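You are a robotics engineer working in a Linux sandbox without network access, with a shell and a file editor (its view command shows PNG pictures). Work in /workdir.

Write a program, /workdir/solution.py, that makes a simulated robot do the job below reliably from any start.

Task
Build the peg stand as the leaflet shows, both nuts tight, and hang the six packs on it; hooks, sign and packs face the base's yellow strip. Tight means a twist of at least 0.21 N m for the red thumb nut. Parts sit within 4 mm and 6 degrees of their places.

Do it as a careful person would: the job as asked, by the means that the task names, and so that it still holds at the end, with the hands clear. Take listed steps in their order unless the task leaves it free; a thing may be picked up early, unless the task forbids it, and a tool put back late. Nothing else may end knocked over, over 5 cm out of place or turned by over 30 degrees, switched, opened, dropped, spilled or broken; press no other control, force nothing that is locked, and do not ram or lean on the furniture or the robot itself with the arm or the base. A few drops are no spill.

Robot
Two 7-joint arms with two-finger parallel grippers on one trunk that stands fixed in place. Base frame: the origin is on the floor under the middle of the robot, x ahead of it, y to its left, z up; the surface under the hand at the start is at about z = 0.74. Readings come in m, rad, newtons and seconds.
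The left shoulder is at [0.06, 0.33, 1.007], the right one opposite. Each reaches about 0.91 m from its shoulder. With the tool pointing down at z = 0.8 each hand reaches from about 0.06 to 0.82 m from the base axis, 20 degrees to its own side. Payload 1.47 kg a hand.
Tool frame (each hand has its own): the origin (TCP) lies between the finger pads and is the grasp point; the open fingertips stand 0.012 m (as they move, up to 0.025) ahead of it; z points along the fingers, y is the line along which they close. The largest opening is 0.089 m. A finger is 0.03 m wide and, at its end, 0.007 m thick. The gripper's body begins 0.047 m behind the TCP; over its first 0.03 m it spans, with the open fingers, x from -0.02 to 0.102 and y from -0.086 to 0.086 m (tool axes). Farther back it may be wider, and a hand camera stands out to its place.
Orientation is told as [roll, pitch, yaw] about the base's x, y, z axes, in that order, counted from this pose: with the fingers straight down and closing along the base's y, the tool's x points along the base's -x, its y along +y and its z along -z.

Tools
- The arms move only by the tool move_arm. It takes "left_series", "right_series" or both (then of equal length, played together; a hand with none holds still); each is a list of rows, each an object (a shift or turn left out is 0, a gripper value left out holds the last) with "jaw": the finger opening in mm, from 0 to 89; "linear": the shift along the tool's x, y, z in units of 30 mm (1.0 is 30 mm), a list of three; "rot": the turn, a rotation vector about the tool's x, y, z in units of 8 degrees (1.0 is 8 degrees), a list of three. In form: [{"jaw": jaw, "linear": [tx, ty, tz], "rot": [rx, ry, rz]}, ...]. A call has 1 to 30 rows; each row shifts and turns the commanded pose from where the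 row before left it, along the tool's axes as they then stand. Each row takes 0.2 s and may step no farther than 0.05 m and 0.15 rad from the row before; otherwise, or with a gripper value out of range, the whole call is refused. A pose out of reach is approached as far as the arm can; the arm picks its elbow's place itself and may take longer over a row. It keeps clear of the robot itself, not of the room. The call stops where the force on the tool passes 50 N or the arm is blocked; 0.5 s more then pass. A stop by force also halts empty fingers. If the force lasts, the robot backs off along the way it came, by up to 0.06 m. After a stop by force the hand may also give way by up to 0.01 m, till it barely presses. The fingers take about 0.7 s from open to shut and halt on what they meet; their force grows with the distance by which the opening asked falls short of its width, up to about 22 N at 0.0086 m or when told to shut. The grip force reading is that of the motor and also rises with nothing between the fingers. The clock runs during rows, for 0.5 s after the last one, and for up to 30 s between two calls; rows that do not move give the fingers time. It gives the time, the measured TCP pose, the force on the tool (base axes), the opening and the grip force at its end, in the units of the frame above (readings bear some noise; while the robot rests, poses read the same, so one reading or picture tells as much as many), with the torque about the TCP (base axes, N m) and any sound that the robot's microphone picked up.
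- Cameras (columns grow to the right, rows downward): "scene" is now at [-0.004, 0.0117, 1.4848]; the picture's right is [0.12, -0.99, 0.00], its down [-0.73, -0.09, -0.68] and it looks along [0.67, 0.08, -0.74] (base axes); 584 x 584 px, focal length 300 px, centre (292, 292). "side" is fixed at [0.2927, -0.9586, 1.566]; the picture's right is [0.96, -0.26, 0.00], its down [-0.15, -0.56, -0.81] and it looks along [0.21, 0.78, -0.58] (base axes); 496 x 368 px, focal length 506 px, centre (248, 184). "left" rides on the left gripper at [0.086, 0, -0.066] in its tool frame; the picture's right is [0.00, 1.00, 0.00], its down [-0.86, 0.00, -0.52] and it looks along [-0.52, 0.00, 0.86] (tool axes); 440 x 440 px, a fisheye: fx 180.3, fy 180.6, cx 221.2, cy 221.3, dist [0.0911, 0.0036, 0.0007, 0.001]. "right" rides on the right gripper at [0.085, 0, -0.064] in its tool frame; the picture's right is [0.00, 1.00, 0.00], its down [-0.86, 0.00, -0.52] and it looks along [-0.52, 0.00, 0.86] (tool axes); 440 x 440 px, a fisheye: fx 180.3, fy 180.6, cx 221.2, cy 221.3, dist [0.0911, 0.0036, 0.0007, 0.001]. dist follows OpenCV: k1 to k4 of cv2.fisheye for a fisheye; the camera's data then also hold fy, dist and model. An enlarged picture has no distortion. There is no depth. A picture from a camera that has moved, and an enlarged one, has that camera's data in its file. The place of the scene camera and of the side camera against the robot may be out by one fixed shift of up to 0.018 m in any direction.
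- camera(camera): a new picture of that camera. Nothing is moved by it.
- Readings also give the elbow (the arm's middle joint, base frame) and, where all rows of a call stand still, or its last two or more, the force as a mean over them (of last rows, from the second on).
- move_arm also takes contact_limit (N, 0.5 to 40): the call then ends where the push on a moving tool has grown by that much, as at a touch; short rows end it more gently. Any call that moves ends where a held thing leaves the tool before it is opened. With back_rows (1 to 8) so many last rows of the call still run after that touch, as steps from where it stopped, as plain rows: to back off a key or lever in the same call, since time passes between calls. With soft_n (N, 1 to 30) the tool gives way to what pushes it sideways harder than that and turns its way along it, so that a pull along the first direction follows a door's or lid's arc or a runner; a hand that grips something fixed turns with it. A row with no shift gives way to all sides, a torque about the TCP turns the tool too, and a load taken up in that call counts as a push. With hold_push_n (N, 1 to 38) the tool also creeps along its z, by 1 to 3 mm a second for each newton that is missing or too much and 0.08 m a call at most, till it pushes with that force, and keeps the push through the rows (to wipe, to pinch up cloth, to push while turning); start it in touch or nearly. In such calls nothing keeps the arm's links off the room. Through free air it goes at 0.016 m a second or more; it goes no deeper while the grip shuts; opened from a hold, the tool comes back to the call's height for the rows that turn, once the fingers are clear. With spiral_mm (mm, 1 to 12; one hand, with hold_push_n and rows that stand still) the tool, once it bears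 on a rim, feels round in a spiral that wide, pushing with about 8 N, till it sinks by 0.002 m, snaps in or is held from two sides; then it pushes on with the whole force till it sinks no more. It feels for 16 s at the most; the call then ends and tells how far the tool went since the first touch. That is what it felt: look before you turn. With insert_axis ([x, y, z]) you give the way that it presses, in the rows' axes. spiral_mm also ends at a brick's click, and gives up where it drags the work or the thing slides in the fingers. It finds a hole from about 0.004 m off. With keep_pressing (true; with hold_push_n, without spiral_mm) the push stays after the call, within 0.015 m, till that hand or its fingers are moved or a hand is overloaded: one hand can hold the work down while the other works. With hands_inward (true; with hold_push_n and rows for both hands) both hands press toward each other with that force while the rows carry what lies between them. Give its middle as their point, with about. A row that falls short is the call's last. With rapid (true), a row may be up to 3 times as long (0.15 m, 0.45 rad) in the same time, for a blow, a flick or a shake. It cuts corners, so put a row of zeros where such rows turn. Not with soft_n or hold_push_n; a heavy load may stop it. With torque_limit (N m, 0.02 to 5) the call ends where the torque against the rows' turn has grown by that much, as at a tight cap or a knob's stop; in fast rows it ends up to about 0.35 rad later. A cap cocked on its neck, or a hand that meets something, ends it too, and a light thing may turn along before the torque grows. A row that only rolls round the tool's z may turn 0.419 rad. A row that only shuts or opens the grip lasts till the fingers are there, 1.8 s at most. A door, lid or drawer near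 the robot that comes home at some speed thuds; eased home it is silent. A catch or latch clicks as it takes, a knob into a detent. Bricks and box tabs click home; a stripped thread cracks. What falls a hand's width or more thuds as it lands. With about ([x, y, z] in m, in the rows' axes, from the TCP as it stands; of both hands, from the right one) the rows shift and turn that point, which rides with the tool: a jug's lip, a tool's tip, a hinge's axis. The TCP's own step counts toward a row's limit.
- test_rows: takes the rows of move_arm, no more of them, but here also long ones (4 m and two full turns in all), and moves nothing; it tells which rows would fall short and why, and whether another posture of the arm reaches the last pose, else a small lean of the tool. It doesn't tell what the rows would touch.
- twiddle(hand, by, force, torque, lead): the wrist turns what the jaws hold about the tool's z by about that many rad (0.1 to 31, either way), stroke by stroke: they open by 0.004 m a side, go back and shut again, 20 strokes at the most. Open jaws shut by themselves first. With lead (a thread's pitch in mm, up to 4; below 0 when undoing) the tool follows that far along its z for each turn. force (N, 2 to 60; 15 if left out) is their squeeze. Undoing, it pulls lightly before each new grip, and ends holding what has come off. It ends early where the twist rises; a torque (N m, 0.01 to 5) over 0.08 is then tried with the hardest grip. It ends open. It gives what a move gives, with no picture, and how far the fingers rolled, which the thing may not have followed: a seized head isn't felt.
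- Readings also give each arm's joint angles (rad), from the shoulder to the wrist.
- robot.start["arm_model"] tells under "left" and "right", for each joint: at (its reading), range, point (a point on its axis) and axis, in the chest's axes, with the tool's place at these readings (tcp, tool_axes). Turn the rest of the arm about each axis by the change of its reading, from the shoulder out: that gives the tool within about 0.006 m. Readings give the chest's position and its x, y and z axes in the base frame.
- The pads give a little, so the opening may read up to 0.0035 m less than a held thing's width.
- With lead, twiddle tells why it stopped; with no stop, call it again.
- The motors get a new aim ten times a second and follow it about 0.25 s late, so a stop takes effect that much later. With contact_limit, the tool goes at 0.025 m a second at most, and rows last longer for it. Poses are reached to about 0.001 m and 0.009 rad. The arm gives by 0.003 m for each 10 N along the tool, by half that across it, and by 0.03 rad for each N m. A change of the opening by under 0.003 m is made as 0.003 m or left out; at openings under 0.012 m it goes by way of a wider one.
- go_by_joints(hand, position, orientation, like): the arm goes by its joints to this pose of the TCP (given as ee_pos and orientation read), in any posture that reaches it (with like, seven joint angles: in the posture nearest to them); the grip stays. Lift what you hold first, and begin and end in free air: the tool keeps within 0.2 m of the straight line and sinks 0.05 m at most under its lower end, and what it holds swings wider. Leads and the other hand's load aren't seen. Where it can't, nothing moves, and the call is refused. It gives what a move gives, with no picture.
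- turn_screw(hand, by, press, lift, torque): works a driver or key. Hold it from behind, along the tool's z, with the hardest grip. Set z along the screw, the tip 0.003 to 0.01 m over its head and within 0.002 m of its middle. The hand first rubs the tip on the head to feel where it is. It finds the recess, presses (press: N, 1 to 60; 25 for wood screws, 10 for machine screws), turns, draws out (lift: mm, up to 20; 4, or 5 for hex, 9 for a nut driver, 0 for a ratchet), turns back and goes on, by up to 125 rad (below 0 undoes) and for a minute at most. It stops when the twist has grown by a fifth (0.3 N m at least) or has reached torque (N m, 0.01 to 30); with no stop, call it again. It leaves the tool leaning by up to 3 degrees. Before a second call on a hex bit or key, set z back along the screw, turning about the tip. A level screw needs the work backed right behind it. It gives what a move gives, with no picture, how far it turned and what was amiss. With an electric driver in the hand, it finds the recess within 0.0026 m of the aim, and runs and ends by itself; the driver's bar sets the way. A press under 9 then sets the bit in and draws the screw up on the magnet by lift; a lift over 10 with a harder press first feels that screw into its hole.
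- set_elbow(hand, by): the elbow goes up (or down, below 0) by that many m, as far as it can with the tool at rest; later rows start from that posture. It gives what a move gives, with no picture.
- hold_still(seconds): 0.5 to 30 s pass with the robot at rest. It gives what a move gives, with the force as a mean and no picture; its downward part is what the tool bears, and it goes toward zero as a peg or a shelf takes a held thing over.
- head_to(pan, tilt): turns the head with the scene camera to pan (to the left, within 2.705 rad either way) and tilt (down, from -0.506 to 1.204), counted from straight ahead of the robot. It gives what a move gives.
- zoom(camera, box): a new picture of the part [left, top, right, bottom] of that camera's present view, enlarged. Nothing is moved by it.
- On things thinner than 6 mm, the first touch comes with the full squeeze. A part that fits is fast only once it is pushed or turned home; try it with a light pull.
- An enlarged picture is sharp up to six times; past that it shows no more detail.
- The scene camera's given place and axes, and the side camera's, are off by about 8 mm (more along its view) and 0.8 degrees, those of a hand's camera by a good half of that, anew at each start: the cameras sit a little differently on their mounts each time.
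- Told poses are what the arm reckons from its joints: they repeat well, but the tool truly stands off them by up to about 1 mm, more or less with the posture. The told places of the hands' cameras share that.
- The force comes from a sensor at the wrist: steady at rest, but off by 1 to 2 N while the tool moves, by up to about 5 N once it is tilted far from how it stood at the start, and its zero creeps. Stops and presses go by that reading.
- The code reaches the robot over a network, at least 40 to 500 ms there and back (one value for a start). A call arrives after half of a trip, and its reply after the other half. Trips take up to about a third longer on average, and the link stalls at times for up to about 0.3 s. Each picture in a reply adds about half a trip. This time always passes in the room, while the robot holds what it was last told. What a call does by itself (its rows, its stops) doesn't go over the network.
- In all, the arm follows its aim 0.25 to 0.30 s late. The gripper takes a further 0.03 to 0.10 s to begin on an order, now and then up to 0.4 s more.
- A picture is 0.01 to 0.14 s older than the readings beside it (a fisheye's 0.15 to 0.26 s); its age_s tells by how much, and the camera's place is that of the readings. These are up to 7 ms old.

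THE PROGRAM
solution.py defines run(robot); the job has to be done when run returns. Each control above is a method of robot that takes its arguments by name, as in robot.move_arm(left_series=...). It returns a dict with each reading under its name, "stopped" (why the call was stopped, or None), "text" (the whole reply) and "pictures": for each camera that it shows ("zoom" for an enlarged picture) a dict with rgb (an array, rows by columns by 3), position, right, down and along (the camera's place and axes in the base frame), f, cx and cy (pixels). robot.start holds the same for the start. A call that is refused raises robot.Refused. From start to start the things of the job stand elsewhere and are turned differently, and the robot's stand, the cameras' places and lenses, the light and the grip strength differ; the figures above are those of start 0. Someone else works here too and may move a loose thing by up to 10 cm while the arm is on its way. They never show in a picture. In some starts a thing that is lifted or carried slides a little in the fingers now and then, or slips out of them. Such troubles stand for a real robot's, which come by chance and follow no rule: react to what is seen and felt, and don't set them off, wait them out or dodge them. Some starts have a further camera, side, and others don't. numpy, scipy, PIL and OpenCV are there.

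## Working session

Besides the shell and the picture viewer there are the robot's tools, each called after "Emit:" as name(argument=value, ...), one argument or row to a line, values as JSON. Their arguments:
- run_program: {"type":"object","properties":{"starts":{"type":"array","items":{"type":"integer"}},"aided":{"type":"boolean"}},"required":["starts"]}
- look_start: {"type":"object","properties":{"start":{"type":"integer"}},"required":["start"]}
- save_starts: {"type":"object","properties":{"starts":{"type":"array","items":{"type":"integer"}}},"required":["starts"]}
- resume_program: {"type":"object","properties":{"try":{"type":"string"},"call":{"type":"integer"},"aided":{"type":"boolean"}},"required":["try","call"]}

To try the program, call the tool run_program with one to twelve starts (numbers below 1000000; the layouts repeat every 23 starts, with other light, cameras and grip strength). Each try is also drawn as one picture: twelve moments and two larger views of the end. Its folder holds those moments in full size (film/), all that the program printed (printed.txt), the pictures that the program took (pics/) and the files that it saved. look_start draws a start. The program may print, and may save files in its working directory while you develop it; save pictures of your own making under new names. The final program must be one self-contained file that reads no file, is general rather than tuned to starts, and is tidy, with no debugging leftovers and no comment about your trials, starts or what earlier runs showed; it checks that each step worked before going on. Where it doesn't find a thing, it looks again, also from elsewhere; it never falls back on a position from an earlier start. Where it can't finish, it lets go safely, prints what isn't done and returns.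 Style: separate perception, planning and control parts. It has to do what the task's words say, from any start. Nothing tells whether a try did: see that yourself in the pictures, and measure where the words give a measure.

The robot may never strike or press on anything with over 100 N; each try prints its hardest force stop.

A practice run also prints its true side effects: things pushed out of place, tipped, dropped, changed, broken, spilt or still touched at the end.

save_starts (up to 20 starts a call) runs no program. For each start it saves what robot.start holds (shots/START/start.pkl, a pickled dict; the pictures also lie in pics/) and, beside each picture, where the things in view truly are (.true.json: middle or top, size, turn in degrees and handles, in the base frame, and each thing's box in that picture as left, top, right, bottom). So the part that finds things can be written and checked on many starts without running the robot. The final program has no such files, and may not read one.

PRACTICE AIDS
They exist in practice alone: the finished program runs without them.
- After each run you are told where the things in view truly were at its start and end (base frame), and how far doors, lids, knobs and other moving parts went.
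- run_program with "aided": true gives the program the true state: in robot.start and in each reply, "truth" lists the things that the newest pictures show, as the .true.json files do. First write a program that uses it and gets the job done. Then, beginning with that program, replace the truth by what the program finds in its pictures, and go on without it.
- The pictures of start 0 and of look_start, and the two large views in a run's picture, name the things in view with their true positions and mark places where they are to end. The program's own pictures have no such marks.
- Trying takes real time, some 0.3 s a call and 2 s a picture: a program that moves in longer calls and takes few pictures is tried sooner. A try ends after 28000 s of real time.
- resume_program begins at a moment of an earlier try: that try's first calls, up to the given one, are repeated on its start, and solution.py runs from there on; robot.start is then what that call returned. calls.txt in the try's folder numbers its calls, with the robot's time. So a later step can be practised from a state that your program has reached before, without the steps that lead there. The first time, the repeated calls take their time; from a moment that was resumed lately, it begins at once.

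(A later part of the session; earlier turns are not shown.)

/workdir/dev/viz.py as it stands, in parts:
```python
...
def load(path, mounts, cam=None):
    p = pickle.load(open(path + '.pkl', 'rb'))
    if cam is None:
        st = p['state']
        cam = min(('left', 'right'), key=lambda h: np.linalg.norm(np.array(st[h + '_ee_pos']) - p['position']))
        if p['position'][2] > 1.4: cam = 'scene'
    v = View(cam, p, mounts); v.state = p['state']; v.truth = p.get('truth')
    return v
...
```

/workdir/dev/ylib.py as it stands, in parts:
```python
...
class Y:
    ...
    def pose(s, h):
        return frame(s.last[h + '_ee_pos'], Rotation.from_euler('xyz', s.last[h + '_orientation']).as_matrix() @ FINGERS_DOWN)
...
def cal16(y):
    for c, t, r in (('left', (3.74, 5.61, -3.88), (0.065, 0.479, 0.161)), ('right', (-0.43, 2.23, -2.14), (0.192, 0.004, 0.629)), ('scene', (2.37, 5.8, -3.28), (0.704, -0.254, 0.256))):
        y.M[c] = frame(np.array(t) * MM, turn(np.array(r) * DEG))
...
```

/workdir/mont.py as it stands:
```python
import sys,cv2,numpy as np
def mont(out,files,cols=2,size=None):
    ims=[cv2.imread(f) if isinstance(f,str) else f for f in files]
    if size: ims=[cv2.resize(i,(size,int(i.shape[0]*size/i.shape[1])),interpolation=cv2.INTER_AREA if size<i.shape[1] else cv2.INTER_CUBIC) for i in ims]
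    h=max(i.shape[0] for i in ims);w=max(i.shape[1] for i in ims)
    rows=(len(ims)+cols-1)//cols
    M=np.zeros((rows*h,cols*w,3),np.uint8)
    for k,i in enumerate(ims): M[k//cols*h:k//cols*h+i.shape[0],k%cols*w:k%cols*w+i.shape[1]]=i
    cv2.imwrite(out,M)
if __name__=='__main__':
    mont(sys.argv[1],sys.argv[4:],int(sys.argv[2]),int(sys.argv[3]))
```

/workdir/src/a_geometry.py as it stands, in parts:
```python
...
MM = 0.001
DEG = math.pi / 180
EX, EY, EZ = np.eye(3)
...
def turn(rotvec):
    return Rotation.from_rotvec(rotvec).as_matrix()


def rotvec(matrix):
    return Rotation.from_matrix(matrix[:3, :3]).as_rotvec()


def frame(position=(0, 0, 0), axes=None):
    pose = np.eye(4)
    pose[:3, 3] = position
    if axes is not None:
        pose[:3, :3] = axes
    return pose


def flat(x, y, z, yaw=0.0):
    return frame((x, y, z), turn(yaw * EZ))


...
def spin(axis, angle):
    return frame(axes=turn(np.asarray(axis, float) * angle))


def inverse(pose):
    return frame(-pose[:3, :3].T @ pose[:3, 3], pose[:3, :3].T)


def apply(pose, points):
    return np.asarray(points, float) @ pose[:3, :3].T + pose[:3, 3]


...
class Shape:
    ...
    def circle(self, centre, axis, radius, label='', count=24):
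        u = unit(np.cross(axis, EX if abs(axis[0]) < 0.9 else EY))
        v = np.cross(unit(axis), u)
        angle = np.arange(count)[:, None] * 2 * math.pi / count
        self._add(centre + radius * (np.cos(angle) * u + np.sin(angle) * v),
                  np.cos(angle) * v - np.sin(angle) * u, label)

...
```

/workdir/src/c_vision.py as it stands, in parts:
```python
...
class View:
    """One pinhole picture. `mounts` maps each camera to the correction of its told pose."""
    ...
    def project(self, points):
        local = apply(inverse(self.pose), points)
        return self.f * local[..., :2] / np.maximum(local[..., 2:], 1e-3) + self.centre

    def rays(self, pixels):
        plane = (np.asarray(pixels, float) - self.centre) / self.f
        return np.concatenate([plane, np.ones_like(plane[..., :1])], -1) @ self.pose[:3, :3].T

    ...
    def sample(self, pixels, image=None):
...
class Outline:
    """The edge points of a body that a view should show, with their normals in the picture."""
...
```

View /tmp/a.png

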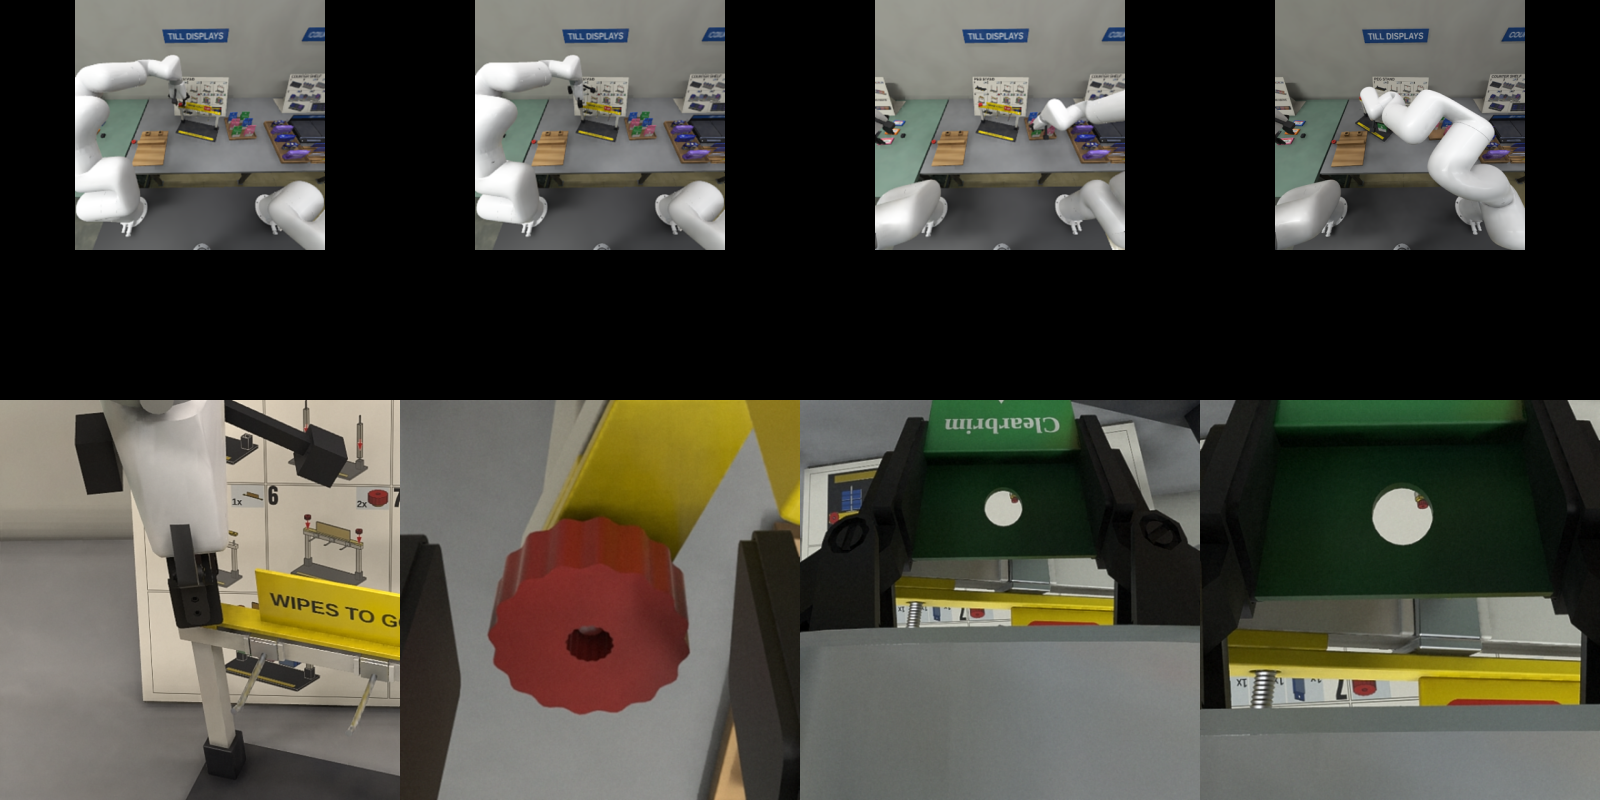

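```bash
cd /workdir
python3 - <<'E'
import pickle,glob,numpy as np,math
d=pickle.load(open('shots/16/start.pkl','rb'))
for h in('left','right'): print(h,np.round(d['arm_model'][h]['axis'],2).tolist(),np.round(d['arm_model'][h]['range'][6],2))
for f in ['runs/008_start16/'+n for n in 'all t0 t1 d0 d1 d2'.split()]+['runs/015_start16/pk0a','runs/015_start16/pk0b','runs/005_start0/pack1','runs/005_start0/pack2','runs/005_start0/pack3','runs/005_start0/calr3','runs/005_start0/calr5']:
    s=pickle.load(open(f+'.pkl','rb'))['state']; p=s['right_ee_pos']; az=math.degrees(math.atan2(p[1]+.33,p[0]-.06))
    print(f[5:],np.round(p,2),'rel',round(math.degrees(s['right_orientation'][2])-az),np.round(np.degrees(s['right_orientation'][:2])),np.round(np.degrees(s['right_joint angles'])))
for f in ['runs/008_start16/'+n for n in 'all b0 b1 b2 c0 c1 c2 lf'.split()]:
    s=pickle.load(open(f+'.pkl','rb'))['state']; p=s['left_ee_pos']; az=math.degrees(math.atan2(p[1]-.33,p[0]-.06))
    print(f[5:],np.round(p,2),'rel',round(math.degrees(s['left_orientation'][2])-az),np.round(np.degrees(s['left_orientation'][:2])),np.round(np.degrees(s['left_joint angles'])))
print(pickle.load(open('runs/008_start16/mid.pkl','rb'))['rgb'].shape)
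E
cat > dev/col.py <<'E'
for f in ('src/a_geometry','src/b_parts','src/c_vision'): exec(open('/workdir/'+f+'.py').read())
import pickle,json,glob
def truth(s):
    T={}
    for f in glob.glob(f'/workdir/shots/{s}/pics/*.true.json'):
        for t in json.load(open(f))['things']: T[(t['name'],tuple(t['centre']))]=t
    return list(T.values())
S={}
for s in range(26):
    d=pickle.load(open(f'/workdir/shots/{s}/start.pkl','rb')); v=View('scene',d['pictures']['scene'],{'scene':np.eye(4)})
    G=np.stack([*np.meshgrid(np.arange(.45,.7,.01),np.arange(-.2,.25,.01)),np.full((45,25),.74)],-1)
    c=v.sample(v.project(G),v.rgb).reshape(-1,3).astype(float); g=np.median(c[(np.ptp(c,axis=1)<.25*c.max(1))&(c.max(1)>75)&(c.max(1)<190)],0)
    S.setdefault('table',[]).append(g)
    for t in json.load(open(f'/workdir/shots/{s}/pics/000_scene.true.json'))['things']:
        if 'box' not in t: continue
        l,a,r,b=t['box']; px=v.rgb[max(a-2,0):b+2,max(l-2,0):r+2].reshape(-1,3)/g
        n=t['name'].split()[0]
        key={'red':px[:,0]-px[:,1],'green':px[:,1]-px[:,0],'blue':px[:,2]-px[:,0],'pink':px[:,0]+px[:,2]-2*px[:,1],'header':px[:,1]-px[:,2],'cross':px.min(1),'white':px.min(1)}.get(n)
        if t['name']=='peg stand base': n='base'; key=-px.max(1)
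        if key is None or not len(px): continue
        S.setdefault(n,[]).append(np.median(px[np.argsort(-key)[:max(3,len(px)//(3 if n=='base' else 8))]],0))
for k,a in S.items(): a=np.array(a); print(k,len(a),*[np.percentile(a,q,0).round(2) for q in(5,50,95)])
E
python3 dev/col.py
```

```text
left [[0.0, 0.0, -1.0], [0.46, 0.89, 0.0], [0.07, -0.04, -1.0], [0.49, 0.87, 0.0], [-0.79, 0.44, 0.42], [0.49, 0.87, 0.0], [0.0, -0.0, 1.0]] [-3.05  3.05]
right [[0.0, 0.0, 1.0], [-0.91, 0.41, 0.0], [-0.26, -0.57, 0.78], [-0.36, 0.8, 0.48], [0.86, 0.49, -0.18], [-0.49, 0.87, -0.0], [-0.0, -0.0, -1.0]] [-3.05  3.05]
008_start16/all [ 0.3  -0.62  1.08] rel -20 [0. 0.] [  30.  -46.  -53.  116.  -35.   95. -126.]
008_start16/t0 [ 0.55 -0.28  1.06] rel -26 [ 0. -0.] [  75.    5.  -72.  100.    5.   78. -158.]
008_start16/t1 [ 0.57 -0.19  1.04] rel -105 [ -0. -15.] [ 77.  33. -75.  87.  17.  85. -88.]
008_start16/d0 [0.53 0.04 1.03] rel -138 [-0.  0.] [ 78.  40. -65.  71.  36.  90. -62.]
008_start16/d1 [0.51 0.03 1.03] rel -69 [-0.  0.] [  79.   30.  -56.   79.   25.   83. -126.]
008_start16/d2 [ 0.47 -0.01  1.02] rel -7 [ -0. -10.] [  89.    0.  -51.  111.   -2.   59. -171.]
015_start16/pk0a [ 0.5  -0.25  0.88] rel -5 [ -0. -15.] [  83.  -18.  -73.  142.  -35.   33. -149.]
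015_start16/pk0b [0.51 0.12 0.9 ] rel -61 [ -0. -15.] [  85.   40.  -47.   89.   18.   55. -126.]
005_start0/pack1 [ 0.53 -0.18  0.95] rel -67 [ -0. -35.] [ 35.   1.  -4. 124. -42.  57. -75.]
005_start0/pack2 [ 0.63 -0.25  0.96] rel -18 [ 0. 10.] [ -33.   44.   63.   77.  -32.   89. -143.]
005_start0/pack3 [ 0.65 -0.26  1.04] rel -6 [-0.  0.] [ -32.   40.   65.   69.  -35.   91. -155.]
005_start0/calr3 [0.45 0.04 1.04] rel -33 [ -0. -25.] [  51.   -4.   -3.  117.  -21.   49. -130.]
005_start0/calr5 [0.58 0.   1.02] rel -152 [ 0. 20.] [ 45.  15. -18.  96.  19.  54. -40.]
008_start16/all [0.3  0.6  1.08] rel 32 [0. 0.] [  -9.  -28.  -31.  120.  -14.   84. -135.]
008_start16/b0 [0.41 0.32 1.04] rel 32 [-0.  0.] [  15.  -25.  -12.  129.   -5.   76. -144.]
008_start16/b1 [0.43 0.22 1.01] rel 107 [ -0. -20.] [ 10. -12.  16. 121. -16.  79. -60.]
008_start16/b2 [0.5  0.32 1.03] rel 172 [  0. -10.] [ -3.   0.   5. 105.  -1.  85.  -7.]
008_start16/c0 [ 0.53 -0.    1.03] rel 135 [ 0. -0.] [ 17.  21.  23.  81.  -8.  80. -40.]
008_start16/c1 [0.51 0.01 1.03] rel 65 [0. 0.] [   6.   18.   36.   88.  -10.   78. -108.]
008_start16/c2 [0.47 0.05 1.02] rel 4 [ -0. -10.] [  30.   -4.    4.  115.   -0.   59. -175.]
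008_start16/lf [0.53 0.12 1.15] rel 4 [  0. -35.] [  25.  -17.    0.  119.   -4.   44. -173.]
(584, 584, 3)
table 26 [103.25 107.   105.  ] [122.5 125.  126.5] [145.75 144.   144.75]
base 26 [0.38 0.37 0.39] [0.4  0.4  0.42] [0.45 0.45 0.46]
white 45 [1.11 1.08 1.05] [1.34 1.34 1.27] [1.55 1.54 1.5 ]
cross 26 [1.74 1.73 1.69] [1.9  1.87 1.83] [2.11 2.12 2.04]
header 26 [1.34 1.2  0.25] [1.66 1.48 0.32] [1.87 1.7  0.42]
green 51 [0.24 0.6  0.3 ] [0.34 0.76 0.39] [0.44 0.89 0.54]
pink 52 [1.03 0.54 0.69] [1.21 0.65 0.82] [1.4  0.77 0.96]
blue 51 [0.22 0.39 0.74] [0.28 0.47 0.92] [0.38 0.57 1.07]
red 45 [1.22 0.46 0.39] [1.43 0.53 0.47] [1.81 0.63 0.57]
```

```bash
cd /workdir && cat > dev/m5.py <<'E'
for f in ('src/a_geometry','src/b_parts','src/c_vision','dev/ylib'): exec(open('/workdir/'+f+'.py').read())
from mont import mont
class y: M={}
cal16(y)
L=lambda n,c:View(c,pickle.load(open('runs/008_start16/'+n+'.pkl','rb')),y.M)
ims=[L('lf','left').rgb,L('all','scene').rgb[150:300,200:400],L('b1','left').rgb,L('grip1','scene').rgb]
mont('/tmp/a.png',[np.ascontiguousarray(i[...,::-1]) for i in ims],4,440)
E
PYTHONPATH=. python3 dev/m5.py
```

```text
Traceback (most recent call last):
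  File "/workdir/dev/m5.py", line 1, in <module>
    for f in ('src/a_geometry','src/b_parts','src/c_vision','dev/ylib'): exec(open('/workdir/'+f+'.py').read())
                                                                         ~~~~^^^^^^^^^^^^^^^^^^^^^^^^^^^^^^^^^^
  File "<string>", line 9, in <module>
ModuleNotFoundError: No module named 'cv2'
```

View /tmp/a.png

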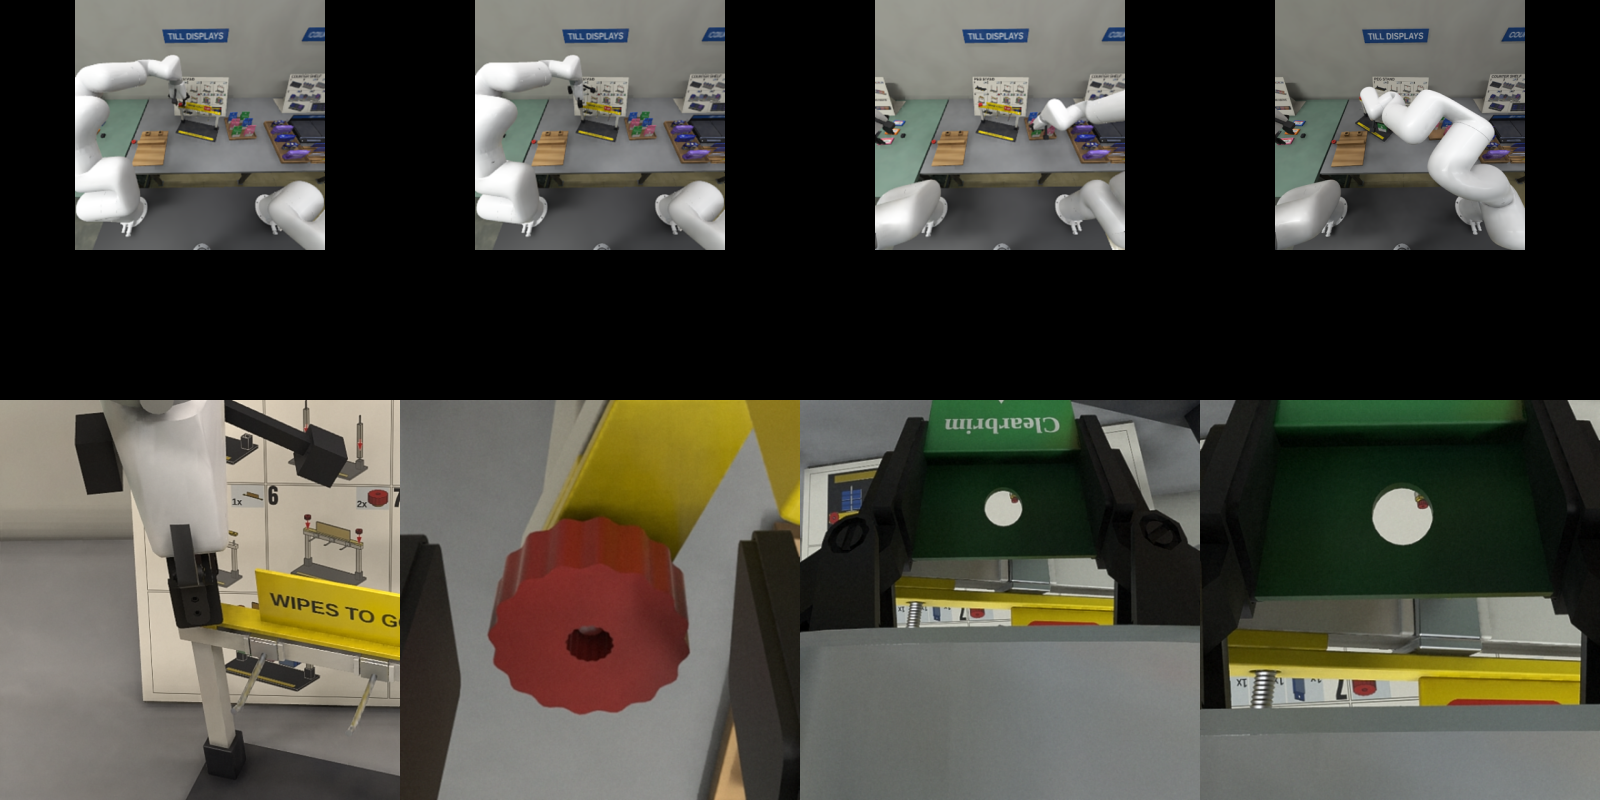

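```bash
cd /workdir && cat > dev/env.py <<'E'
import sys; sys.path.insert(0,'/workdir')
import glob as _g, json, pickle, time
for _f in sorted(_g.glob('/workdir/src/*.py')): exec(compile(open(_f).read(),_f,'exec'))
from mont import mont
np.set_printoptions(precision=3, suppress=True, linewidth=200)
def show(p): return '%s rv %s' % ((p[:3, 3] * 1000).round(1), (rotvec(p) / DEG).round(1))
def truth(s):
    T={}
    for f in _g.glob(f'/workdir/shots/{s}/pics/*.true.json'):
        for t in json.load(open(f))['things']: T[(t['name'],tuple(t['centre']))]=t
    return list(T.values())
def draw(v, bodies, k=2):
    im = cv2.resize(np.ascontiguousarray(v.rgb[..., ::-1]), None, fx=k, fy=k, interpolation=cv2.INTER_CUBIC)
    for b in bodies:
        for p in Outline(b, v, [c for c in bodies if c is not b]).pixels:
            cv2.circle(im, tuple(int(round(((c + .5) * k - .5) * 16)) for c in p), 8, (255, 0, 255), -1, cv2.LINE_AA, 4)
    return im
E
cat > dev/m5.py <<'E'
exec(open('/workdir/dev/env.py').read())
from scipy.optimize import least_squares
M={'scene':frame(np.array((2.37, 5.8, -3.28))*MM,turn(np.array((0.704, -0.254, 0.256))*DEG))}
L=lambda n:View('scene',pickle.load(open('runs/008_start16/'+n+'.pkl','rb')),M)
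a,l=L('all'),L('leaf'); k=584/700
obs=[(a,(-1,1),(273,215)),(a,(1,1),(430,217)),(a,(-1,0),(279,322)),(a,(1,0),(421,326)),(l,(-1,1),(35,138)),(l,(-1,0),(65,633))]
def P(p): return flat(p[0],p[1],.74,p[2])@spin(EX,-p[3])
def r(p): return np.concatenate([v.project(apply(P(p),(c[0]*p[4],0,c[1]*p[5])))-np.array(u)*k+.5 for v,c,u in obs])
p=least_squares(r,[.72,0,-1.57,.3,.19,.27]).x; print(p,p[2:4]/DEG,r(p))
T=inverse(P(p))
for u in[(433,520),(667,525),(430,624),(661,630)]:
    d=T[:3,:3]@l.rays(np.array(u)*k-.5); e=apply(T,l.pose[:3,3]); print((e-d*e[1]/d[1])*1000)
print(l.rgb[140,400],l.rgb[480,80],l.rgb[570,400],l.rgb[60,400])
E
python3 dev/m5.py
```

```text
[ 0.713  0.002 -1.608  0.519  0.212  0.302] [-92.134  29.726] [-0.473  0.07   0.107 -0.009 -0.051  0.789 -0.117 -0.098  0.121 -0.012 -0.009 -0.151]
[27.174  0.    79.036]
[174.811   0.     78.625]
[26.66   0.    10.993]
[175.824   0.     10.136]
[220 206 186] [217 204 185] [144 139 134] [149 143 130]
```

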